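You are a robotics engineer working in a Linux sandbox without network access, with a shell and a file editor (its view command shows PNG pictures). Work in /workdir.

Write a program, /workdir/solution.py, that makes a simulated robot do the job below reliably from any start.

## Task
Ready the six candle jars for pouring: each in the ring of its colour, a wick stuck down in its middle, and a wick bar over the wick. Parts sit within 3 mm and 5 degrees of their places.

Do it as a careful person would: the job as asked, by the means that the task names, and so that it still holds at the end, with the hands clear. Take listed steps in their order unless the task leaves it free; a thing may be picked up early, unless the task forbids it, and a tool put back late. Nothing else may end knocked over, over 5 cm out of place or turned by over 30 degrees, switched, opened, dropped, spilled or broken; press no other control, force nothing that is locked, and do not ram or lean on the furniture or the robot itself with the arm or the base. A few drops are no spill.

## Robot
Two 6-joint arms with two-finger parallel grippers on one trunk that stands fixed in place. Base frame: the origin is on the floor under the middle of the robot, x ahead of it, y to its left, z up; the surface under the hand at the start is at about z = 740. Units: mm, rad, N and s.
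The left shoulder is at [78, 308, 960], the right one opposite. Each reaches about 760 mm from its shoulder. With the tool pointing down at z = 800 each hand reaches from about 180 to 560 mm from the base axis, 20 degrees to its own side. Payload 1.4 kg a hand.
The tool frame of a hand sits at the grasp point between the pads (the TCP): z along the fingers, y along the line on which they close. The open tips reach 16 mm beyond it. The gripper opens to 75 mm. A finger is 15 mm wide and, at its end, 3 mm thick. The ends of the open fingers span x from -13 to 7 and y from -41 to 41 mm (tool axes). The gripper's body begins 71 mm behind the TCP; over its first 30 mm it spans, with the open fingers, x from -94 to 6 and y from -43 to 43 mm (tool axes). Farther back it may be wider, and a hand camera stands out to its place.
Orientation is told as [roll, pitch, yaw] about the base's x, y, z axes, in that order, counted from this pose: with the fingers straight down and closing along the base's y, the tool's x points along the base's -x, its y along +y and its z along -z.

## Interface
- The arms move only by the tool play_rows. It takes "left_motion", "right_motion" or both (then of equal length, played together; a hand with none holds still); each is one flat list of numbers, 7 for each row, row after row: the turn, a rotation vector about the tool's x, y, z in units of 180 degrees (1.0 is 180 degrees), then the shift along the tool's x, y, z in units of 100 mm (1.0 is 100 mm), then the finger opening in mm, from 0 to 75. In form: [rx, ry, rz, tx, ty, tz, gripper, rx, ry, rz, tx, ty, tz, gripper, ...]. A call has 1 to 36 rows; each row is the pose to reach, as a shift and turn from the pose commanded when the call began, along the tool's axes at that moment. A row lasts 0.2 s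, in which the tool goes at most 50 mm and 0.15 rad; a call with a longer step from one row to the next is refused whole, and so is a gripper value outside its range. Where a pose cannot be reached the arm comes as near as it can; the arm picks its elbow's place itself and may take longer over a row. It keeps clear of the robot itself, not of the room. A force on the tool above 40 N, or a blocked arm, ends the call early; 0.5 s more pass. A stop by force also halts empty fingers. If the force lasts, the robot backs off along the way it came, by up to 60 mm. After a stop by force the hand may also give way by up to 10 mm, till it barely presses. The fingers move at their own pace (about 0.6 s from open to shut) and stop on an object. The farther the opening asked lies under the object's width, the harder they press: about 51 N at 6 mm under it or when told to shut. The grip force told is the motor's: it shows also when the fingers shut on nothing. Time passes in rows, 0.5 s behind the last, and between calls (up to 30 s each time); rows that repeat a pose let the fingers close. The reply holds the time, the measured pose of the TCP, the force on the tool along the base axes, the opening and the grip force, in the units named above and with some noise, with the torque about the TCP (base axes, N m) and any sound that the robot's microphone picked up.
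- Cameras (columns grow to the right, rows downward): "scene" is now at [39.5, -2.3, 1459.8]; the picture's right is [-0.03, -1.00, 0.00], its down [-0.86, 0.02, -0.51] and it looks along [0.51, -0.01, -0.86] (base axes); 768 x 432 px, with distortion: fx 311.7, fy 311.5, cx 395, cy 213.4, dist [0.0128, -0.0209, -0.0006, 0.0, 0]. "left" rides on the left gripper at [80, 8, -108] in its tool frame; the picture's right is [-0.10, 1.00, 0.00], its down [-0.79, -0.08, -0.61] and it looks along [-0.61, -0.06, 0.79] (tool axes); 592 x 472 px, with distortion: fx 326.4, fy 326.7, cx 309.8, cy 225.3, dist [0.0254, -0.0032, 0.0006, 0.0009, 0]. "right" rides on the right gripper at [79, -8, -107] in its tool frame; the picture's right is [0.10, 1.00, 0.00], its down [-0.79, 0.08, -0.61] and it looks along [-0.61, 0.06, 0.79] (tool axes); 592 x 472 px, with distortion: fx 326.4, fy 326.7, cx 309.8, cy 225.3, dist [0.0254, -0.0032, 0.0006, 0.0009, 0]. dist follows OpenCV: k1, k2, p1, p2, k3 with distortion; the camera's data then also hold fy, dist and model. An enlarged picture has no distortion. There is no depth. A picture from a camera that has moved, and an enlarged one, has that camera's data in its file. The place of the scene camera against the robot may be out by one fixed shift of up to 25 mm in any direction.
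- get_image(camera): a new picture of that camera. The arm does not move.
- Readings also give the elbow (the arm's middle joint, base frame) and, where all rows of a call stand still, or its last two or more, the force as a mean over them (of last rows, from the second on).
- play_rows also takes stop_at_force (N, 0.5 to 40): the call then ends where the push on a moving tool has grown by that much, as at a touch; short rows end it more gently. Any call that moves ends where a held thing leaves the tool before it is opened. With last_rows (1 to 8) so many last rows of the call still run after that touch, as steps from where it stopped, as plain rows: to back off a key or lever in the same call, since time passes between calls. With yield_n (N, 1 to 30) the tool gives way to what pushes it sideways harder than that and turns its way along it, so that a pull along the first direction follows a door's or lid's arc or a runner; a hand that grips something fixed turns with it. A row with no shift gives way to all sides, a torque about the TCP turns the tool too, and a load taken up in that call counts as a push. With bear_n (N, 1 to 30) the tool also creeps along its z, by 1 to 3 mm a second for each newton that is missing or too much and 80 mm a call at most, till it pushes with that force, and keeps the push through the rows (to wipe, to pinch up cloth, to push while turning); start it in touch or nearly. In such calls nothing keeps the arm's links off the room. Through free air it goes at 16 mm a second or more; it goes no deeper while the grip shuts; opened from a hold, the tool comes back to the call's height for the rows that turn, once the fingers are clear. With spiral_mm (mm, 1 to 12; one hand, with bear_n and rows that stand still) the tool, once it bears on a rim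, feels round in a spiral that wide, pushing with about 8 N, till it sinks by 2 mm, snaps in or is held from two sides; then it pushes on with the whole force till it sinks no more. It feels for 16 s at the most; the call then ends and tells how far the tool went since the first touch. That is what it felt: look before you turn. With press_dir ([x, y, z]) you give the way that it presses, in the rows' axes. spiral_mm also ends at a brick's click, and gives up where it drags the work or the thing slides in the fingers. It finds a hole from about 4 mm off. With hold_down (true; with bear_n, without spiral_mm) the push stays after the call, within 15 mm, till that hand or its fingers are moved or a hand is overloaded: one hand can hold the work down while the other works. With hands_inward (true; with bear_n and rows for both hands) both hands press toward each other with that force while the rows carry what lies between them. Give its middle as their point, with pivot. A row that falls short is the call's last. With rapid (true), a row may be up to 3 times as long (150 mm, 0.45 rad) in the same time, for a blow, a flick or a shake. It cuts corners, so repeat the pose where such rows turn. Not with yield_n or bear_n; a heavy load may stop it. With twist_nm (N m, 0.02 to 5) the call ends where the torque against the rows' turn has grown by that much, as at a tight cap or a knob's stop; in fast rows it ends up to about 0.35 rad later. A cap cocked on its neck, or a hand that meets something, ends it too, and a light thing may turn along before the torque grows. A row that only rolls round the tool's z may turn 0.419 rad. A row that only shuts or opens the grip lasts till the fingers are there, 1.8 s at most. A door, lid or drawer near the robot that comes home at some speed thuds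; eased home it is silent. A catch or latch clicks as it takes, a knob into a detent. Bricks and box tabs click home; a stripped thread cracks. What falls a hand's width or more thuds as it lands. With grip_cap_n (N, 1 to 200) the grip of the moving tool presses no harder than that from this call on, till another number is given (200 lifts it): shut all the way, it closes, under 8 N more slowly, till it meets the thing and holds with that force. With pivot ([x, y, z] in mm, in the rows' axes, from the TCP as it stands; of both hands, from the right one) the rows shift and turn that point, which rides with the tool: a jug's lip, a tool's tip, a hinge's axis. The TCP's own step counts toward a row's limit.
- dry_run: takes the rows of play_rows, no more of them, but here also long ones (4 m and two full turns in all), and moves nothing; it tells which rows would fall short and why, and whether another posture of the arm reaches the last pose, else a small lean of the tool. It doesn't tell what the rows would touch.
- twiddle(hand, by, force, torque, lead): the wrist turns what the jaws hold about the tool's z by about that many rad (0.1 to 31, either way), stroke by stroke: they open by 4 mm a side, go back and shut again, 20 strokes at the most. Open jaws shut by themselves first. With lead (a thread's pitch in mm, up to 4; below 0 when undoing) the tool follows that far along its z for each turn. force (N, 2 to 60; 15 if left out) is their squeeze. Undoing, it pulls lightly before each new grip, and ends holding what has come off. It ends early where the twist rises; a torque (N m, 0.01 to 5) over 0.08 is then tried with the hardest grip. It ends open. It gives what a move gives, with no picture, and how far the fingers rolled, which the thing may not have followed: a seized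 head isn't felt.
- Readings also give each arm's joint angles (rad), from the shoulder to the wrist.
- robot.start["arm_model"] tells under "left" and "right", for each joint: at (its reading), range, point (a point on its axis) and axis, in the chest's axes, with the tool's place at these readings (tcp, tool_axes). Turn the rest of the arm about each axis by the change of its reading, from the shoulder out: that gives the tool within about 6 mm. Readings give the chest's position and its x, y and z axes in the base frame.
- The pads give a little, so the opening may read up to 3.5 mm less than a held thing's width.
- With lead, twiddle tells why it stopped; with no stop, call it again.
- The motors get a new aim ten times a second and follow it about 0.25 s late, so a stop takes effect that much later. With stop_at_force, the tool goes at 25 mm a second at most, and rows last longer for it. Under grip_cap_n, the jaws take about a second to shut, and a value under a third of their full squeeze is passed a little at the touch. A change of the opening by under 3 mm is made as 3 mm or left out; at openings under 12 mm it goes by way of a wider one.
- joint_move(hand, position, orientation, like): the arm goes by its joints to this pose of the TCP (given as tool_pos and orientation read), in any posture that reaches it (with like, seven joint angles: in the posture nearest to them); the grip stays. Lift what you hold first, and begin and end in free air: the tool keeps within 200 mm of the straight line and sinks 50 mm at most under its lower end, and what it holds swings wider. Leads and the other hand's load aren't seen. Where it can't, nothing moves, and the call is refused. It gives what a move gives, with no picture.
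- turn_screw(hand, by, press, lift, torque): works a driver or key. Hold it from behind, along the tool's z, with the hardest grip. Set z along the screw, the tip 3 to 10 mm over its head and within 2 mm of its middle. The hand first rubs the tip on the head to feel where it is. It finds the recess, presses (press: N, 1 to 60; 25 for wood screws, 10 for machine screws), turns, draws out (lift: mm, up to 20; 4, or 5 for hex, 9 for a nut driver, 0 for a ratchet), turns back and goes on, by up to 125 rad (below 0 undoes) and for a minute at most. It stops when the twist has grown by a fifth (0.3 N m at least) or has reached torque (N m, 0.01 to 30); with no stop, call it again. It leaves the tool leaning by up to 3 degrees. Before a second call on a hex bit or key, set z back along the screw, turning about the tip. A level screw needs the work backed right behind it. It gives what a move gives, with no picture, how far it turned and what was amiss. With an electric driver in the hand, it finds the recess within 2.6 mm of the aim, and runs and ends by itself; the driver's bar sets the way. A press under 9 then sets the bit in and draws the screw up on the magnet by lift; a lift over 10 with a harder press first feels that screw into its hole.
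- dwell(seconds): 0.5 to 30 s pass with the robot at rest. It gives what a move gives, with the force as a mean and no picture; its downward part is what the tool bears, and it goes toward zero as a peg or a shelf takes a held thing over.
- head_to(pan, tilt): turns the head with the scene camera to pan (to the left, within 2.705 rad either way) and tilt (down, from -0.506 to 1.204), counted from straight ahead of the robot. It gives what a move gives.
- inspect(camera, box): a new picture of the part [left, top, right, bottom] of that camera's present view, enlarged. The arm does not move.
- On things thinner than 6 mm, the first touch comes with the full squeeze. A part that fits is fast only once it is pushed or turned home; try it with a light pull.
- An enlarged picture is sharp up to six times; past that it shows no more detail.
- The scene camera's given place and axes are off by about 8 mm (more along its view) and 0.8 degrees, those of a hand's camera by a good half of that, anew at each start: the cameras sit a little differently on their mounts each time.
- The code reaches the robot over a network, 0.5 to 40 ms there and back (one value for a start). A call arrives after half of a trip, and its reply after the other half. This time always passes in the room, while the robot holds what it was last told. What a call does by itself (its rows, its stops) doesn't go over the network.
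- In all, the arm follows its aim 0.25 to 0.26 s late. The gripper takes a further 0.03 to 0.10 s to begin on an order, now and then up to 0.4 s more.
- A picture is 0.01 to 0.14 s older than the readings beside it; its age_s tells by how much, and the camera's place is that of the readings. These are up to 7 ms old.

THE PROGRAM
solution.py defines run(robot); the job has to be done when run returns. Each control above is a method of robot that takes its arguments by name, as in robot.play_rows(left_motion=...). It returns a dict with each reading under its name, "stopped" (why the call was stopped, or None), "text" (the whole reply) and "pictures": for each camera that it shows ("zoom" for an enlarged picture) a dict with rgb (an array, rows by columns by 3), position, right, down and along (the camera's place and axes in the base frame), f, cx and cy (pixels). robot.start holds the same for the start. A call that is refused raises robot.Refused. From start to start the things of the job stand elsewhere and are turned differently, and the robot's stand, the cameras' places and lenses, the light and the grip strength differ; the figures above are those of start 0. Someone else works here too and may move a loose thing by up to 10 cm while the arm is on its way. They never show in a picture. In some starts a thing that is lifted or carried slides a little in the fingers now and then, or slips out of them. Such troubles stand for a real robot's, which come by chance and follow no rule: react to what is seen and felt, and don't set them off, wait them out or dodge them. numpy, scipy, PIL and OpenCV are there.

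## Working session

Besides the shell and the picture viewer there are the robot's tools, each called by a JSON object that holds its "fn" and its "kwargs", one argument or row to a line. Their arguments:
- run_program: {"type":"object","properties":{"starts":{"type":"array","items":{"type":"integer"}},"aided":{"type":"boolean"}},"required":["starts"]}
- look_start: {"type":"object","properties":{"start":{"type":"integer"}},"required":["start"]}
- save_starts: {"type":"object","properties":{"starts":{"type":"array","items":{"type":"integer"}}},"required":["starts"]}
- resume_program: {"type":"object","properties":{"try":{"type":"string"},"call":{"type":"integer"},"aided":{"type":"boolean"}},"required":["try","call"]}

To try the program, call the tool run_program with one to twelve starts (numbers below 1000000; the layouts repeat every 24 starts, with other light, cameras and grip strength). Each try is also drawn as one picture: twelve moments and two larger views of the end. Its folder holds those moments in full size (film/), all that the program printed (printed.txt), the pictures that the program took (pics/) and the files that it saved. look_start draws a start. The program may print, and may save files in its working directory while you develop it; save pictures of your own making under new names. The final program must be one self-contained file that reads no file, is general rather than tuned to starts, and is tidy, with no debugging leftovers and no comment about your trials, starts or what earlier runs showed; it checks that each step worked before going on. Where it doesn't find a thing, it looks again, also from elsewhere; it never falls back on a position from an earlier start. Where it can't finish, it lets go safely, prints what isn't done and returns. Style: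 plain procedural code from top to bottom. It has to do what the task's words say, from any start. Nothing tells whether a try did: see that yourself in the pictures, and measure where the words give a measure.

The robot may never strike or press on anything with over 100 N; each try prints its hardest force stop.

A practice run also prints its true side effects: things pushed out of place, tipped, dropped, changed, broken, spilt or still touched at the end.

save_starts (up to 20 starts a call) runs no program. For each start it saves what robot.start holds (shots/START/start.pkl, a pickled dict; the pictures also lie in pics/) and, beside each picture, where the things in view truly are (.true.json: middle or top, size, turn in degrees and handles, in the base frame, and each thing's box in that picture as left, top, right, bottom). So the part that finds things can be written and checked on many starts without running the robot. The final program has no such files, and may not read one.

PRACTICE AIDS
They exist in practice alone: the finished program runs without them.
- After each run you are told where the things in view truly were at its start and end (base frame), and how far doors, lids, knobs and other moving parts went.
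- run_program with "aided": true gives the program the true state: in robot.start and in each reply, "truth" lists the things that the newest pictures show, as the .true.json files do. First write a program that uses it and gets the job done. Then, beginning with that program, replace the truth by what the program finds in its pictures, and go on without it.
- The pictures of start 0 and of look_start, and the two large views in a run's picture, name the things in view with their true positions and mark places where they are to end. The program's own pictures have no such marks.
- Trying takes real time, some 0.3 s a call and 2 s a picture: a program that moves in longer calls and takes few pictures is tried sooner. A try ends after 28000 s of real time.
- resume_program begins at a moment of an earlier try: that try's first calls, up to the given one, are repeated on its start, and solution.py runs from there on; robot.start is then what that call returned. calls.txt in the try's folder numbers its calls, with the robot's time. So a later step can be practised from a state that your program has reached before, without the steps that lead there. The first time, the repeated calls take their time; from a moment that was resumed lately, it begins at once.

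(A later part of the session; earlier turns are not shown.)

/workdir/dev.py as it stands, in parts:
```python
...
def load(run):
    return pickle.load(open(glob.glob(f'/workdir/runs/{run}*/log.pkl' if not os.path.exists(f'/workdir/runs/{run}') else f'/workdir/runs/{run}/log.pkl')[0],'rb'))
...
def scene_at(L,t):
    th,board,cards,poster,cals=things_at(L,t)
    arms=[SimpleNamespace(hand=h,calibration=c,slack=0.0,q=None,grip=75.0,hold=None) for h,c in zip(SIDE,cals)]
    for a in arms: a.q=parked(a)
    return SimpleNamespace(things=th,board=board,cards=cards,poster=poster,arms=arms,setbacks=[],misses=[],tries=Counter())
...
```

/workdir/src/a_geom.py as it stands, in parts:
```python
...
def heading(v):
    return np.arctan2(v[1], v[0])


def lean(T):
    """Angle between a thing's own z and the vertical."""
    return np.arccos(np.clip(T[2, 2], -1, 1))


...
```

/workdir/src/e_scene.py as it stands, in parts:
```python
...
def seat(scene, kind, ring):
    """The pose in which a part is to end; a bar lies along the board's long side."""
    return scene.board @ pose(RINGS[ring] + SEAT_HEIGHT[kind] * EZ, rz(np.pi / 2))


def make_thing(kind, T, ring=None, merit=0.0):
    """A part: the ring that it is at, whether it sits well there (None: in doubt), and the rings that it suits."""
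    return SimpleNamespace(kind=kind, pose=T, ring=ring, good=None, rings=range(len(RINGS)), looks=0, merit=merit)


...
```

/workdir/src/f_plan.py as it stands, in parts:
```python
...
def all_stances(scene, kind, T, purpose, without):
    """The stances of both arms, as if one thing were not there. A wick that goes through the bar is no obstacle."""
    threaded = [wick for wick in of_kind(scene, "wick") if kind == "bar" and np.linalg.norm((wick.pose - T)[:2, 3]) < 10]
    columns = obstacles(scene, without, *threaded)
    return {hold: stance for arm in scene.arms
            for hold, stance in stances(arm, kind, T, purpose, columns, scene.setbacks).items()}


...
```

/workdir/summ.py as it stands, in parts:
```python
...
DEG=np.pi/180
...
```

```bash
cd /workdir && cat src/c_vision.py; cat t26.py; cat summ.py; cat dev.py
```

```text
# ---------------------------------------------------------------- pictures and edge fitting

def make_view(picture):
    """A picture with its camera, and its edges as double-angle vectors of at most unit length."""
    axes = Rotation.from_matrix(np.array([picture[k] for k in ("right", "down", "along")], float).T).as_matrix()
    rgb = cv2.GaussianBlur(np.asarray(picture["rgb"], np.float32), (0, 0), 0.7)
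    gx, gy = (cv2.Scharr(rgb, -1, dx, 1 - dx) / 32 for dx in (1, 0))
    edges = np.dstack([(gx * gx - gy * gy).sum(2), 2 * (gx * gy).sum(2)])
    power = np.hypot(edges[..., 0], edges[..., 1])
    noise = 6 * np.median(power) + 4
    edges /= (cv2.dilate(power, np.ones((3, 3))) + noise)[..., None]
    return SimpleNamespace(
        given=pose(picture["position"], axes), camera=pose(picture["position"], axes), rgb=rgb, edges=edges,
        noise=np.sqrt(noise), masked=np.zeros(power.shape, np.uint8), dist=picture.get("dist"),
        focal=np.array([picture["f"], picture.get("fy") or picture["f"]]), middle=np.array([picture["cx"], picture["cy"]]))


def project(view, points):
    v = (points - view.camera[:3, 3]) @ view.camera[:3, :3]
    n = v[..., :2] / np.maximum(v[..., 2:], 5.0)
    if view.dist is not None:
        k1, k2, p1, p2 = view.dist[:4]
        x, y = np.clip(n[..., 0], -1.5, 1.5), np.clip(n[..., 1], -1.5, 1.5)
        r2 = x * x + y * y
        n = n * (1 + k1 * r2 + k2 * r2 * r2)[..., None] + np.stack(
            [2 * p1 * x * y + p2 * (r2 + 2 * x * x), p1 * (r2 + 2 * y * y) + 2 * p2 * x * y], -1)
    return n * view.focal + view.middle


def sample(image, pixels):
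    """The image at an array of pixel positions; zero outside it."""
    grid = np.asarray(pixels, np.float32)
    values = cv2.remap(image, grid.reshape(-1, grid.shape[-2], 2), None, cv2.INTER_LINEAR)
    return values.reshape(grid.shape[:-1] + image.shape[2:])


def cover(view, pieces, margin=3):
    """Mask of the picture's pixels that these convex pieces cover."""
    mask = np.zeros(view.masked.shape, np.uint8)
    for corners in pieces:
        if ((corners - view.camera[:3, 3]) @ view.camera[:3, 2]).min() > 10:
            hull = cv2.convexHull(np.clip(project(view, corners), -4000, 4000).astype(np.int32))
            cv2.fillConvexPoly(mask, hull, 1)
    return cv2.dilate(mask, np.ones((2 * margin + 1,) * 2, np.uint8))


def visible_outline(view, kind, T, hidden):
    """The outline in the shape's own axes, without what is off the picture or hidden."""
    points, tangents = outline(kind, apply(inv(T), view.camera[:3, 3]))
    if len(points) == 0:
        return points, tangents
    free = cv2.copyMakeBorder(1 - hidden[4:-4, 4:-4], 4, 4, 4, 4, cv2.BORDER_CONSTANT).astype(np.float32)
    seen = sample(free, project(view, apply(T, points))) > 0.5
    return points[seen], tangents[seen]


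def image_outline(view, points, tangents):
    """Pixels and unit normals of an outline."""
    pixels = project(view, points)
    along = unit(project(view, points + 0.3 * tangents) - pixels)
    return pixels, along[..., ::-1] * [1, -1]


def shift_rates(view, points, normals, T, spread):
    """How many pixels each edge point moves across its edge for each column of spread."""
    pixels = project(view, points)
    moves = spread[:3].T[:, None] + np.cross(spread[3:].T[:, None], points - T[:3, 3])
    return (((project(view, points + 1e-3 * moves) - pixels) * normals).sum(-1) * 1e3).T


def search(view, kind, T, spread, hidden):
    """Coarse to fine, the w for which the outline at nudged(T, spread @ w) lies best on edges."""
    rng, size = np.random.default_rng(0), spread.shape[1]
    local, local_tangents = visible_outline(view, kind, T, np.zeros_like(hidden))
    if len(local) < 12:
        return np.zeros(size)
    keep = rng.permutation(len(local))[:140]
    arms, tangents = local[keep] @ T[:3, :3].T, local_tangents[keep] @ T[:3, :3].T
    rates = shift_rates(view, arms + T[:3, 3], image_outline(view, arms + T[:3, 3], tangents)[1], T, spread)
    metric = rates.T @ rates / len(rates)
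    reach = np.sqrt(np.clip(np.linalg.eigvalsh(metric), 0, None))
    blur = 1.0
    while np.prod(np.maximum(1, 2.5 * reach / blur)) > 1500:
        blur *= 1.3
    edges = view.edges * (1 - hidden[..., None])
    w = np.vstack([np.zeros(size), rng.uniform(-2.2, 2.2, (1500, size))])
    while True:
        steps = w @ spread.T
        turns = Rotation.from_rotvec(steps[:, 3:]).as_matrix().transpose(0, 2, 1)
        pixels, n = image_outline(view, arms @ turns + (T[:3, 3] + steps[:, :3])[:, None], tangents @ turns)
        found = sample(cv2.GaussianBlur(edges, (0, 0), blur) * max(1.0, blur / 1.2), pixels)
        score = (found[..., 0] * (n[..., 0] ** 2 - n[..., 1] ** 2) + found[..., 1] * 2 * n[..., 0] * n[..., 1]).mean(1)
        w = w[np.argsort(0.004 * (w * w).sum(1) - score)[:25]]
        if blur < 0.8:
            return w[0]
        jitter = np.linalg.cholesky(np.linalg.inv(4 * np.eye(size) + metric / blur ** 2))
        w = np.vstack([w, np.repeat(w, 24, axis=0) + rng.normal(0, 0.8, (600, size)) @ jitter.T])
        blur *= 0.65


def edge_offsets(view, pixels, normals, reach):
    """How far along each normal the nearest clear edge lies, in pixels; NaN where there is none."""
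    s = np.arange(-reach - 1, reach + 1.01, 0.25)
    line = pixels[:, None] + normals[:, None] * s[:, None]
    colours = sample(view.rgb, line)
    slope = np.linalg.norm(colours[:, 4:] - colours[:, :-4], axis=2)
    s, found = s[2:-2], sample(view.edges, line)[:, 2:-2]
    double = np.c_[normals[:, 0] ** 2 - normals[:, 1] ** 2, 2 * normals[:, 0] * normals[:, 1]]
    aligned = (found * double[:, None]).sum(2) > 0.3
    peak = aligned[:, 2:-2] & (slope[:, 2:-2] >= np.max([slope[:, k:k + len(s) - 4] for k in range(5)], axis=0))
    merit = np.where(peak, np.sqrt(slope[:, 2:-2]) / (1 + (s[2:-2] / reach) ** 2), 0)
    best, rows = merit.argmax(1) + 2, np.arange(len(pixels))
    weight = np.clip(slope - 0.7 * slope[rows, best][:, None], 0, None) * (np.abs(s - s[best][:, None]) < 1.1) + 1e-9
    return np.where(merit.max(1) > 0, (weight * s).sum(1) / weight.sum(1), np.nan)


def fit(view, kind, T, spread, hidden=None):
    """Fits a shape to the picture's edges, near T.

    The columns of spread are the steps by which it may be off. The result has the pose, the number
    of edge points in view, the share of them that lie on an edge, and the fit's information matrix.
    """
    hidden = view.masked if hidden is None else view.masked | hidden
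    w = search(view, kind, T, spread, hidden)
    near = np.clip(0.65 * view.focal[0] / np.linalg.norm((T - view.camera)[:3, 3]), 1.0, 1.6)
    for reach in (3.0, 2.0, 1.5, 1.5, 1.5):
        at = nudged(T, spread @ w)
        local, tangents = visible_outline(view, kind, at, hidden)
        if len(local) < 12:
            return SimpleNamespace(pose=T, count=0, support=0.0, information=np.zeros((6, 6)))
        points = apply(at, local)
        pixels, normals = image_outline(view, points, tangents @ at[:3, :3].T)
        offsets = np.nan_to_num(edge_offsets(view, pixels, normals, reach), nan=99.0)
        weight = (offsets < 9) / (1 + (offsets / (0.4 * reach)) ** 2)
        rates = shift_rates(view, points, normals, at, np.eye(6))
        information = rates.T @ (rates * weight[:, None])
        pull = spread.T @ rates.T @ (weight * offsets) - w
        w = w + np.linalg.solve(spread.T @ information @ spread + np.eye(len(w)), pull)
    return SimpleNamespace(pose=nudged(T, spread @ w), count=len(local), support=np.mean(np.abs(offsets) < near),
                           information=information)


def leeway(shift, turn=0.0, axes=np.eye(3)):
    """A spread for fit: how far a pose may be off along and about three axes."""
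    sizes = np.r_[np.broadcast_to(shift, 3), np.broadcast_to(turn, 3)]
    return (np.kron(np.eye(2), axes) * sizes)[:, sizes > 0]


def scan(view, kind, turns, places):
    """How well a shape's outline lies on the picture's edges, for each of many turns (down) and places (across)."""
    edges, scores = cv2.GaussianBlur(view.edges, (0, 0), 1.2), np.zeros((len(turns), len(places)))
    size = 0.3 * (view.camera[2, 3] - TABLE)
    tiles = np.floor(places[:, 0] / size) * 1000 + np.floor(places[:, 1] / size)
    for tile in np.unique(tiles):
        part = places[tiles == tile]
        for k, R in enumerate(turns):
            T = pose(part.mean(0), R)
            local, tangents = outline(kind, apply(inv(T), view.camera[:3, 3]))
            skip = max(1, len(local) // 50)
            arms = local[::skip] @ R.T
            n = image_outline(view, arms + T[:3, 3], tangents[::skip] @ R.T)[1]
            double = np.c_[n[:, 0] ** 2 - n[:, 1] ** 2, 2 * n[:, 0] * n[:, 1]].ravel() / len(n)
            found = sample(edges, project(view, part[:, None] + arms))
            scores[k, tiles == tile] = found.reshape(len(part), -1) @ double
    return scores


def grid(low, high, spacing, z):
    x, y = np.meshgrid(np.arange(low[0], high[0], spacing), np.arange(low[1], high[1], spacing))
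    return np.c_[x.ravel(), y.ravel(), np.full(x.size, z)]


from dev import *
# plan everything from a first survey, as if each move went well
for run in sys.argv[1:]:
    L=load(run); E=[e for e in L if e[0]=='things']; th,board,cards,poster,cals=pickle.loads(E[0][1])
    s=scene_at(L,1e9); s.things=th; out=[]; t0=time.process_time()
    for n in range(30):
        m=next(filter(None,(next_move(s,k) for k in KINDS)),None)
        if m is None: break
        t=m.thing; arm=m.pick.arm; arm.q=parked(arm); arm.grip=m.pick.opening
        tl=round(m.pick.hold[1]/DEG)
        if m.place is None: out.append('pinch'); t.pose=m.pick.part; continue
        roll=lean(m.place.part)/DEG
        out.append('%s%s%s:%d/t%d%s'%(t.kind[0],'-' if m.ring is None else m.ring,arm.hand[0],m.cost,tl,'r%d'%round(roll) if roll>1 else ''))
        if m.ring is None: t.pose=m.place.part
        else: t.pose,t.ring,t.good=seat(s,t.kind,m.ring),m.ring,True
    print(run,'%.0fs'%(time.process_time()-t0),sum(bool(t.good) for t in s.things),' '.join(out))
import sys,pickle,glob,numpy as np
DEG=np.pi/180
def summary(run,lo=0,hi=1e9,bad=False):
    L=pickle.load(open(f'/workdir/runs/{run}/log.pkl','rb')); t=0; out=[]; cur=None; nv=0; last=None
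    for e in L:
        if e[0]=='play': t=e[2]
        if e[0] in('look','scene'):
            nv+=1
            if e[0]=='look' and cur is not None: cur[2].append(nv-1)
        if e[0]!='note': continue
        w,v=e[1],e[3]
        if w=='SURVEY': sv=''.join(map(str,v[0])); cur=None
        elif w=='MOVE':
            tl=lambda T: '%d'%round(180-np.arccos(np.clip(T[2,2],-1,1))/DEG) if T is not None else '-'
            cur=[t,'%s %s(%d,%d)>%s %s c%d t%s'%(sv,v[0],v[1][0,3],v[1][1,3],v[2] if v[2] is not None else '(%d,%d)'%tuple(v[6][:2,3]) if v[6] is not None else 'pinch',v[3][0],v[4],tl(v[6] if v[6] is not None else v[5])),[],'']; out.append(cur)
        elif w=='DOUBT': cur=[t,'%s doubt %s %s'%(sv,v[0],v[1]),[],'']; out.append(cur)
        elif w=='SEARCH':
            if not out or not out[-1][1].startswith('search'): out.append([t,'search '+v[0],[],''])
            out[-1][2].append(e[2])
        elif w=='CHECK' and cur: cur[3]+=' %s%.2f'%('' if v[0] in cur[1] else v[0],v[2])
        elif w=='SETBACK' and out: out[-1][3]+=' !'+v[0][:48]
    print('==',run)
    for t,a,vs,r in out:
        if lo<=t<=hi: print('%4d'%t,a,'#%d-%d'%(vs[0],vs[-1]) if vs else '',r)
if __name__=='__main__': summary(sys.argv[1],*map(float,sys.argv[2:]))
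import glob,json,pickle,time,sys,os
def source(): return ''.join(open(f).read() for f in sorted(glob.glob('/workdir/src/[a-z]_*.py')))
exec(compile(source(),'sol','exec'))
np.set_printoptions(precision=2,suppress=True,linewidth=190)
def loadpic(path):
    p=json.load(open(path+'.json')); p['rgb']=cv2.imread(path+'.png')[:,:,::-1].copy(); return p
def draw(view,items,scale=2,crop=None,raw=None):
    im=(view.rgb if raw is None else raw).clip(0,255).astype(np.uint8)[:,:,::-1].copy()
    im[view.masked>0]=im[view.masked>0]//2+np.uint8([60,0,0])
    im=cv2.resize(im,None,fx=scale,fy=scale,interpolation=cv2.INTER_CUBIC); allp=[]
    for it in items:
        kind,T=it[:2]; hid=view.masked if len(it)<3 or it[2] is None else view.masked|it[2]
        l,t=visible_outline(view,kind,T,hid)
        if not len(l): continue
        px,n=image_outline(view,apply(T,l),t@T[:3,:3].T); o=edge_offsets(view,px,n,1.5); allp.append(px)
        for p,k in zip((px+.5)*scale-.5,o): cv2.circle(im,tuple(int(v*16) for v in p),20,(0,255,0) if abs(k)<1 else (0,0,255),-1,cv2.LINE_AA,4)
    if crop and allp:
        a=np.vstack(allp); lo=np.maximum(0,(a.min(0)-crop)*scale).astype(int); hi=((a.max(0)+crop)*scale).astype(int); im=im[lo[1]:hi[1],lo[0]:hi[0]]
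    return im
def sheet(ims,out,cols,w,h=None):
    h=h or int(w*.8); cells=[]
    for im in ims:
        lab=None
        if isinstance(im,tuple): im,lab=im
        s=min(w/im.shape[1],h/im.shape[0]); m=cv2.resize(im,None,fx=s,fy=s,interpolation=cv2.INTER_AREA)[:h,:w]
        c=np.zeros((h,w,3),np.uint8); c[:m.shape[0],:m.shape[1]]=m
        if lab: cv2.putText(c,lab,(3,14),0,.5,(0,0,0),3); cv2.putText(c,lab,(3,14),0,.5,(0,255,255),1)
        cells.append(c)
    while len(cells)%cols: cells.append(np.zeros((h,w,3),np.uint8))
    cv2.imwrite(out,np.vstack([np.hstack(cells[i:i+cols]) for i in range(0,len(cells),cols)]))
LOG=[]
def truth(start):
    T={}
    for k in (start%24,start%24+24):
        for f in glob.glob(f'/workdir/shots/{k}/pics/*.true.json'):
            for t in json.load(open(f))['things']: T[(t['name'],tuple(t['centre']))]=t
    return list(T.values())

exec(open('/workdir/devtools.py').read())
NOTES_FILE='/dev/null'
def load(run):
    return pickle.load(open(glob.glob(f'/workdir/runs/{run}*/log.pkl' if not os.path.exists(f'/workdir/runs/{run}') else f'/workdir/runs/{run}/log.pkl')[0],'rb'))
def unpack(p):
    return dict(p,rgb=cv2.imdecode(p['rgb'],1))
def views_of(L): return [e for e in L if e[0] in ('look','scene')]
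def get_view(e):
    if e[0]=='scene':
        p=unpack(e[1]); v=make_view(p); v.camera=e[2]
    else:
        p=unpack(e[2]); v=make_view(p); v.camera,v.tool=e[4],e[5]; v.masked=cover(v,[apply(v.tool,x) for x in hand_pieces(e[1],e[6])[:3]])
    v.raw=p['rgb']; return v
def pictures(L,ids,crop=None,scale=2,marks=True):
    V=views_of(L); ims=[]
    for i in ids:
        v=get_view(V[i]); items=[(e[3][0],e[3][2]) for e in L if e[0]=='note' and e[2]==i and len(e[3])>2 and e[3][2] is not None]
        if not marks: v.masked[:]=0; items=[]
        im=draw(v,items,scale,crop,raw=v.raw); ims.append((im[::-1,::-1] if V[i][0]=='look' else im,str(i)))
    return ims
def show(run,ids,cols=3,w=520,h=None,crop=None,out='v/a.png',**k):
    sheet(pictures(load(run),ids,crop,**k),out,cols,w,h)

def things_at(L,t):
    now=0; best=None
    for e in L:
        if e[0]=='play': now=e[2]
        if e[0]=='things' and now<=t+0.5: best=e
    return pickle.loads(best[1])
def scene_at(L,t):
    th,board,cards,poster,cals=things_at(L,t)
    arms=[SimpleNamespace(hand=h,calibration=c,slack=0.0,q=None,grip=75.0,hold=None) for h,c in zip(SIDE,cals)]
    for a in arms: a.q=parked(a)
    return SimpleNamespace(things=th,board=board,cards=cards,poster=poster,arms=arms,setbacks=[],misses=[],tries=Counter())
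def list_things(L,t,kind=None):
    for x in things_at(L,t)[0]:
        if kind in (None,x.kind): print(x.kind,brief(x.pose),x.ring,x.good,'m%.1f s%.2f'%(x.merit,getattr(x,'support',0)))
def truth_track(L,name,near,r=150):
    now=0; last=None
    for e in L:
        if e[0]=='play': now=e[2]
        if e[0]=='look' and e[7]:
            for t in e[7]:
                if name in t['name'] and t.get('tilt',0)>3: print(now,t['centre'],t['tilt'])
```

View /workdir/start0/pics/000_scene.png

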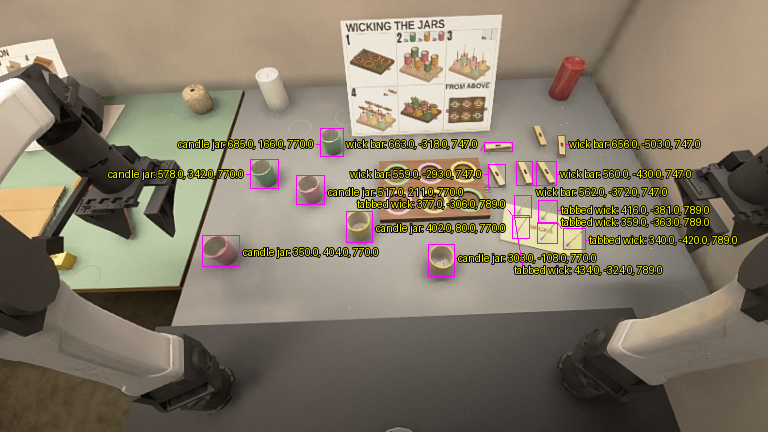

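```bash
cd /workdir && ls runs runs/020 shots | head -120; cat devtools.py devrun.py; nproc
```

```text
runs:
002_start1
004_start0
005_start0
006_start0
006_start24
007_start0
008_start3
009_start3
010_start0
010_start1
010_start2
010_start3
011_start0
011_start2
012_start1
012_start13
012_start2
013_start0
014_start0
014_start1
015_start0
016_start3
017_start3
018_start3
019_start0
019_start1
019_start3
020_start2
020_start20
020_start25
020_start27
020_start4
020_start6
021_start3

shots:
0
1
10
11
12
13
14
15
16
17
18
19
2
20
21
22
23
24
25
26
27
28
29
3
30
31
32
33
34
35
36
37
38
39
4
5
6
7
8
9
def brief(x):
    if isinstance(x, np.ndarray) and x.shape == (4, 4): return '%s/%.1f/%.1f' % (x[:3, 3].round(1), heading(x[:3, 0]) / DEG, lean(x) / DEG)
    if isinstance(x, (float, np.floating)): return '%.2f' % x
    return str(x)
VIEWS = []
def pack(picture):
    p = dict(picture); p['rgb'] = cv2.imencode('.jpg', np.asarray(p['rgb']), [cv2.IMWRITE_JPEG_QUALITY, 96, cv2.IMWRITE_JPEG_SAMPLING_FACTOR, cv2.IMWRITE_JPEG_SAMPLING_FACTOR_444])[1]
    return p
def log_view(view, entry):
    view.number = len(VIEWS); VIEWS.append(0); LOG.append(entry)
NOTES_FILE = 'notes.txt'
def note(what, view, *values):
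    number = getattr(view, 'number', None)
    LOG.append(('note', what, number, values))
    now = next((e[2] for e in reversed(LOG) if e[0] == 'play'), 0)
    print('%6.1f' % now, what, '#%d' % number if number is not None else '', *map(brief, values), file=open(NOTES_FILE, 'a'))
def save_log():
    pickle.dump(LOG, open('log.pkl', 'wb'))
SCENES = []
plain_run = run
def final_truth(robot, scene):
    found = {}
    for ring in RINGS[[0, 2, 3, 5]]:
        pixels = project(scene.overview, apply(scene.board, block((40, 40), 0, 85) + ring))
        box = [int(v) for v in (*pixels.min(0), *pixels.max(0))]
        for t in robot.inspect(camera="scene", box=box).get("truth") or []:
            found[t["name"], tuple(t["centre"])] = t
    return list(found.values())
def run(robot):
    cv2.setNumThreads(1)
    try:
        plain_run(robot)
    except Exception:
        import traceback; print(traceback.format_exc()[-700:])
    try:
        LOG.append(("start truth", robot.start.get("truth")))
        if robot.start.get("truth"):
            LOG.append(("end truth", final_truth(robot, SCENES[0])))
    finally:
        save_log()
2ls: cannot access 'runs/020': No such file or directory
```

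```bash
cd /workdir && cat t27.py; time python3 t26.py 020_start6 020_start4 020_start20 2>&1 | cut -c1-700
```

```text
from dev import *
for run in sys.argv[1:]:
    L=load(run); E=[e for e in L if e[0]=='things']; th,board,cards,poster,cals=pickle.loads(E[0][1])
    s=scene_at(L,1e9); s.things=[t for t in th if t.kind=='bar']; print(run,board[:2,3],np.round(poster[0][:5],1), 'base',[c[:2] for c in cals])
    for t in s.things:
        P=all_stances(s,'bar',t.pose,'pick',t); Q=all_stances(s,'bar',t.pose,'turn',t)
        f=lambda P:[(h[0][0],round(h[1]/DEG),h[2],round(v.cost),round(heading(v.part[:3,0])/DEG)) for h,v in sorted(P.items(),key=lambda kv:kv[1].cost)[:3]]
        print(brief(t.pose),f(P),'turn',f(Q)[:2])
020_start6 18s 12 j0l:4/t40 j1r:3/t40 j-l:24/t51 j2r:2/t33 j3l:1/t25 j4l:9/t56 j5l:7/t46 w0l:9/t40 w1r:3/t40 w2r:2/t33 w3r:2/t33 w4r:1/t25 w5r:0/t15 pinch pinch pinch pinch pinch pinch pinch pinch pinch pinch pinch pinch pinch pinch pinch pinch pinch
020_start4 6s 18 j0l:3/t40 j1l:7/t51 j2r:2/t33 j3l:6/t51 j4l:2/t33 j5l:5/t46 w0l:4/t40 w1r:4/t40 w2r:3/t33 w3r:2/t33 w4r:1/t25 w5r:0/t15 b-r:45/t5 b0l:29/t40r14 b1r:32/t40r14 b2r:26/t40r12 b3r:8/t40r4 pinch b4r:20/t40 pinch b-r:34/t51 b5r:3/t15
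020_start20 4s 16 j0l:3/t40 j1l:8/t56 j2r:1/t25 j3l:21/t62 j4l:2/t33 j5l:7/t51 w0r:3/t40 w1r:2/t33 w2r:1/t25 w3r:1/t25 w4r:0/t15 w5r:0/t5 b0r:19/t40r10 b1r:12/t40r7 b2r:10/t25r7 b3r:3/t25
real	0m29.479s
user	0m29.366s
sys	0m0.148s
```

```bash
cd /workdir && cat > t29.py <<'E'
from dev import *
run=sys.argv[1]
L=load(run); E=[e for e in L if e[0]=='things']; th,board,cards,poster,cals=pickle.loads(E[0][1])
s=scene_at(L,1e9); print(board[:2,3],heading(board[:3,0])/DEG,np.round(poster[0][:5],1),[c[:3] for c in cals])
s.things=[make_thing(k,seat(s,k,r),r) for k in ('jar','wick') for r in range(6)]+[t for t in th if t.kind=='bar']
for r in range(6):
    P=all_stances(s,'bar',seat(s,'bar',r),'place',None)
    print(r,seat(s,'bar',r)[:2,3],[(h[0][0],round(h[1]/DEG),h[2],round(v.cost),'r%d'%round(lean(v.part)/DEG),round(heading(v.part[:3,0])/DEG)) for h,v in sorted(P.items(),key=lambda kv:kv[1].cost)[:7]])
E
python3 t29.py 020_start6; python3 t29.py 020_start4; python3 t27.py 020_start6 020_start20; python3 summ.py 020_start6 | cut -c1-150 | head -40
```

```text
[573.95 -64.65] 0.11789166371903739 [ 898.6 -109.    -0.1  100.   220.1] [array([-5.24, -3.98,  0.21]), array([ 9.4 , -6.49,  0.53])]
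0 [619.76  27.45] [('l', 62, 4, 68, 'r10', -90), ('l', 62, 12, 69, 'r10', -90), ('l', 62, 20, 71, 'r10', -90), ('l', 56, 4, 71, 'r12', -90), ('l', 56, 12, 72, 'r12', -90), ('l', 51, 4, 74, 'r14', -90), ('l', 56, 20, 75, 'r10', -90)]
1 [619.95 -64.55] [('r', 40, 4, 23, 'r12', 90), ('r', 40, 12, 25, 'r12', 90), ('r', 33, 4, 27, 'r14', 90), ('r', 62, 4, 62, 'r7', 90), ('r', 56, 4, 63, 'r10', 90), ('r', 62, 12, 64, 'r7', 90), ('r', 51, 4, 64, 'r10', 90)]
2 [ 620.14 -156.55] [('r', 40, 4, 18, 'r10', 90), ('r', 33, 4, 19, 'r10', 90), ('r', 25, 4, 21, 'r12', 90), ('r', 40, 12, 21, 'r10', 90), ('r', 33, 12, 22, 'r10', 90), ('r', 15, 4, 25, 'r14', 90), ('r', 5, 4, 27, 'r14', -90)]
3 [527.76  27.26] [('l', 40, 4, 4, 'r0', -90), ('r', 40, 4, 5, 'r0', 90), ('l', 33, 4, 5, 'r4', -90), ('l', 40, 12, 5, 'r0', -90), ('r', 40, 12, 6, 'r0', 90), ('l', 25, 4, 6, 'r4', -90), ('r', 33, 4, 6, 'r4', 90)]
4 [527.95 -64.74] [('r', 25, 4, 3, 'r0', 90), ('r', 33, 4, 3, 'r0', 90), ('r', 40, 4, 4, 'r0', 90), ('r', 15, 4, 5, 'r4', 90), ('r', 33, 12, 5, 'r0', 90), ('r', 40, 12, 5, 'r0', 90), ('r', 25, 12, 6, 'r0', 90)]
5 [ 528.14 -156.74] [('r', 15, 4, 2, 'r0', 90), ('r', 25, 4, 3, 'r0', 90), ('r', 5, 4, 3, 'r0', 90), ('r', 33, 4, 4, 'r0', 90), ('r', 40, 4, 5, 'r0', 90), ('r', 25, 12, 6, 'r0', 90), ('r', 33, 12, 6, 'r0', 90)]
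[579.86 -77.98] -0.7928306101661079 [ 887.1 -184.3    0.   100.   220.6] [array([ 21.35, -11.34,  -0.17]), array([ -0.37, -11.09,  -0.19])]
0 [627.13  13.38] [('l', 40, 4, 26, 'r14', -91), ('l', 40, 12, 28, 'r12', -91), ('l', 62, 4, 61, 'r7', -91), ('l', 62, 12, 62, 'r7', -91), ('l', 62, 20, 63, 'r7', -91), ('l', 56, 4, 63, 'r10', -91), ('l', 56, 12, 65, 'r7', -91)]
1 [625.86 -78.61] [('r', 40, 4, 30, 'r14', 89), ('r', 62, 4, 67, 'r10', 89), ('r', 56, 4, 69, 'r10', 89), ('r', 62, 12, 70, 'r10', 89), ('r', 56, 12, 70, 'r10', 89), ('r', 51, 4, 70, 'r12', 89), ('l', 62, 4, 71, 'r12', -91)]
2 [ 624.59 -170.6 ] [('r', 40, 4, 24, 'r12', 89), ('r', 33, 4, 25, 'r12', 89), ('r', 40, 12, 27, 'r12', 89), ('r', 25, 4, 27, 'r14', 89), ('r', 46, 4, 69, 'r12', 89), ('r', 51, 4, 70, 'r12', 89), ('r', 56, 4, 71, 'r12', 89)]
3 [535.14  14.65] [('l', 33, 4, 3, 'r0', -91), ('l', 40, 4, 4, 'r0', -91), ('l', 25, 4, 4, 'r4', -91), ('l', 33, 12, 5, 'r0', -91), ('l', 40, 12, 5, 'r0', -91), ('r', 40, 4, 6, 'r4', 89), ('l', 25, 12, 7, 'r0', -91)]
4 [533.87 -77.34] [('r', 33, 4, 4, 'r0', 89), ('r', 40, 4, 4, 'r0', 89), ('r', 25, 4, 5, 'r4', 89), ('r', 33, 12, 5, 'r0', 89), ('r', 40, 12, 6, 'r0', 89), ('l', 40, 4, 6, 'r4', -91), ('l', 40, 12, 7, 'r4', -91)]
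5 [ 532.59 -169.33] [('r', 15, 4, 3, 'r0', 89), ('r', 25, 4, 3, 'r0', 89), ('r', 5, 4, 4, 'r0', -91), ('r', 33, 4, 4, 'r0', 89), ('r', 40, 4, 5, 'r0', 89), ('r', 25, 12, 6, 'r0', 89), ('r', 33, 12, 6, 'r0', 89)]
020_start6 [573.95 -64.65] [ 898.6 -109.    -0.1  100.   220.1] base [array([-5.24, -3.98]), array([ 9.4 , -6.49])]
[ 671.7 -344.9  740. ]/155.3/0.0 [('r', 40, 4, 2, -25), ('r', 33, 12, 3, -25), ('r', 46, 4, 3, -25)] turn [('r', 46, 0, 5, -50), ('r', 40, 0, 6, 0)]
[ 679.1 -470.7  740. ]/168.3/0.0 [('r', 40, 4, 3, -12), ('r', 40, 12, 3, -12), ('r', 46, 4, 3, -12)] turn [('r', 46, 0, 3, -37), ('r', 51, 0, 4, 13)]
[ 579.8 -433.   740. ]/169.2/0.0 [('r', 15, 4, 1, -11), ('r', 25, 4, 1, -11), ('r', 15, 12, 1, -11)] turn [('r', 25, 0, 1, -36), ('r', 15, 0, 1, -36)]
[ 582.1 -263.1  740. ]/4.4/0.0 [('r', 15, 4, 0, 4), ('r', 25, 4, 1, 4), ('r', 15, 12, 1, 4)] turn [('r', 15, 0, 0, -21), ('r', 25, 0, 1, -21)]
[ 521.9 -377.6  740. ]/1.1/0.0 [('r', 5, 4, 0, 1), ('r', 15, 4, 0, 1), ('r', 25, 4, 1, 1)] turn [('r', 5, 0, 0, -24), ('r', 15, 0, 0, -24)]
[ 695.4 -282.4  740. ]/14.4/0.0 [('r', 40, 4, 2, 14), ('r', 46, 4, 3, 14), ('r', 40, 12, 3, 14)] turn [('r', 40, 0, 3, -11), ('r', 46, 0, 3, -11)]
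020_start20 [ 493.07 -122.67] [ 808.3 -140.3   -0.2  100.   219.8] base [array([-37.65,  -9.71]), array([-49.88, -14.58])]
[ 534.7 -352.3  740. ]/164.3/0.0 [('r', 15, 4, 1, -16), ('r', 25, 4, 1, -16), ('r', 15, 12, 1, -16)] turn [('r', 25, 0, 1, 9), ('r', 15, 0, 1, 9)]
[ 635.7 -278.3  740. ]/97.0/0.0 [] turn [('r', 46, 0, 8, -28)]
[ 725.7 -576.6  740. ]/127.7/0.0 [] turn []
[ 432.3 -445.9  740. ]/-2.1/0.0 [('r', 5, 4, 0, -2), ('r', 15, 4, 0, -2), ('r', 25, 4, 1, -2)] turn [('r', 5, 0, 0, -27), ('r', 15, 0, 0, -27)]
[ 453.4 -521.4  740. ]/13.0/0.0 [('r', 15, 4, 1, 13), ('r', 5, 4, 1, 13), ('r', 25, 4, 1, 13)] turn [('r', 15, 0, 0, -27), ('r', 5, 0, 1, 38)]
[ 608.5 -459.   740. ]/174.3/0.0 [('r', 40, 4, 2, -6), ('r', 40, 12, 3, -6), ('r', 46, 4, 3, -6)] turn [('r', 40, 0, 2, -31), ('r', 46, 0, 3, -31)]
== 020_start6
  84 666 jar(603,172)>0 l c4 t40 #25-28  0.28
 129 566 jar(398,98)>1 r c3 t40 #32-35  0.13
 166 466 jar(701,154)>(390,-60) l c24 t51 #39-39 
 197 466 jar(389,-57)>2 r c2 t33 #43-46  0.35
 233 366 jar(512,295)>3 l c1 t25 #50-53  0.38
 270 266 jar(739,319)>4 l c9 t56 #57-60  0.27
 306 166 doubt jar 0 #64-64  !the jar is not seen at its place
 320 166 doubt jar 0 #68-68  !the jar is not seen at its place
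 334 166 jar(633,268)>0 l c5 t40 #72-76  !the jar does not go into its ring
 425 166 jar(631,263)>0 l c7 t46 #80-82  !the jar is not seen in the hand
 465 166 jar(631,264)>0 l c10 t40 #86-89  0.16
 505 search jar #93-106 
 565 066 wick(369,-246)>0 l c5 t46 #107-110  0.33
 607 search jar #114-122 
 634 056 wick(427,-308)>1 r c3 t40 #123-126  0.22
 676 search jar #130-140 
 712 046 wick(429,-248)>2 r c2 t33 #141-144  0.14
 760 036 wick(425,-367)>3 r c2 t33 #148-151  0.24
 804 026 wick(367,-306)>4 r c1 t25 #155-158  0.66
 844 016 wick(529,-63)>4 r c2 t25 #162-165  0.80
 886 016 wick(530,-63)>4 r c2 t25 #169-169  !the fingers do not hold the wick
 909 016 wick(530,-63)>4 r c3 t25 #173-176  0.97
 948 016 wick(530,-62)>4 r c3 t25 #180-183  0.20
 985 016 bar(521,-377)>pinch r c40 t5 #187-187 
1010 016 bar(522,-377)>pinch r c40 t5 #191-191 
1032 016 bar(523,-377)>pinch r c40 t5 #195-195 
1057 016 bar(520,-377)>pinch r c40 t5 #199-199 
1083 016 bar(512,-374)>pinch r c40 t5 #203-203 
1109 016 doubt wick 3 #207-207  0.55
1126 016 bar(513,-374)>pinch r c40 t5 #211-211 
1150 016 bar(513,-374)>pinch r c40 t5 #215-215 
1174 016 bar(513,-374)>pinch r c40 t5 #219-219 
1200 016 bar(513,-374)>pinch r c40 t5 #223-223 
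1225 016 bar(511,-373)>pinch r c40 t5 #227-227 
1247 016 doubt wick 3 #231-231  0.29
1261 016 bar(507,-371)>pinch r c40 t5 #235-235 
1283 016 bar(503,-370)>pinch r c40 t5 #239-239 
1309 016 bar(502,-371)>pinch r c40 t5 #243-243 
1332 016 bar(502,-370)>pinch r c40 t5 #247-247 
```

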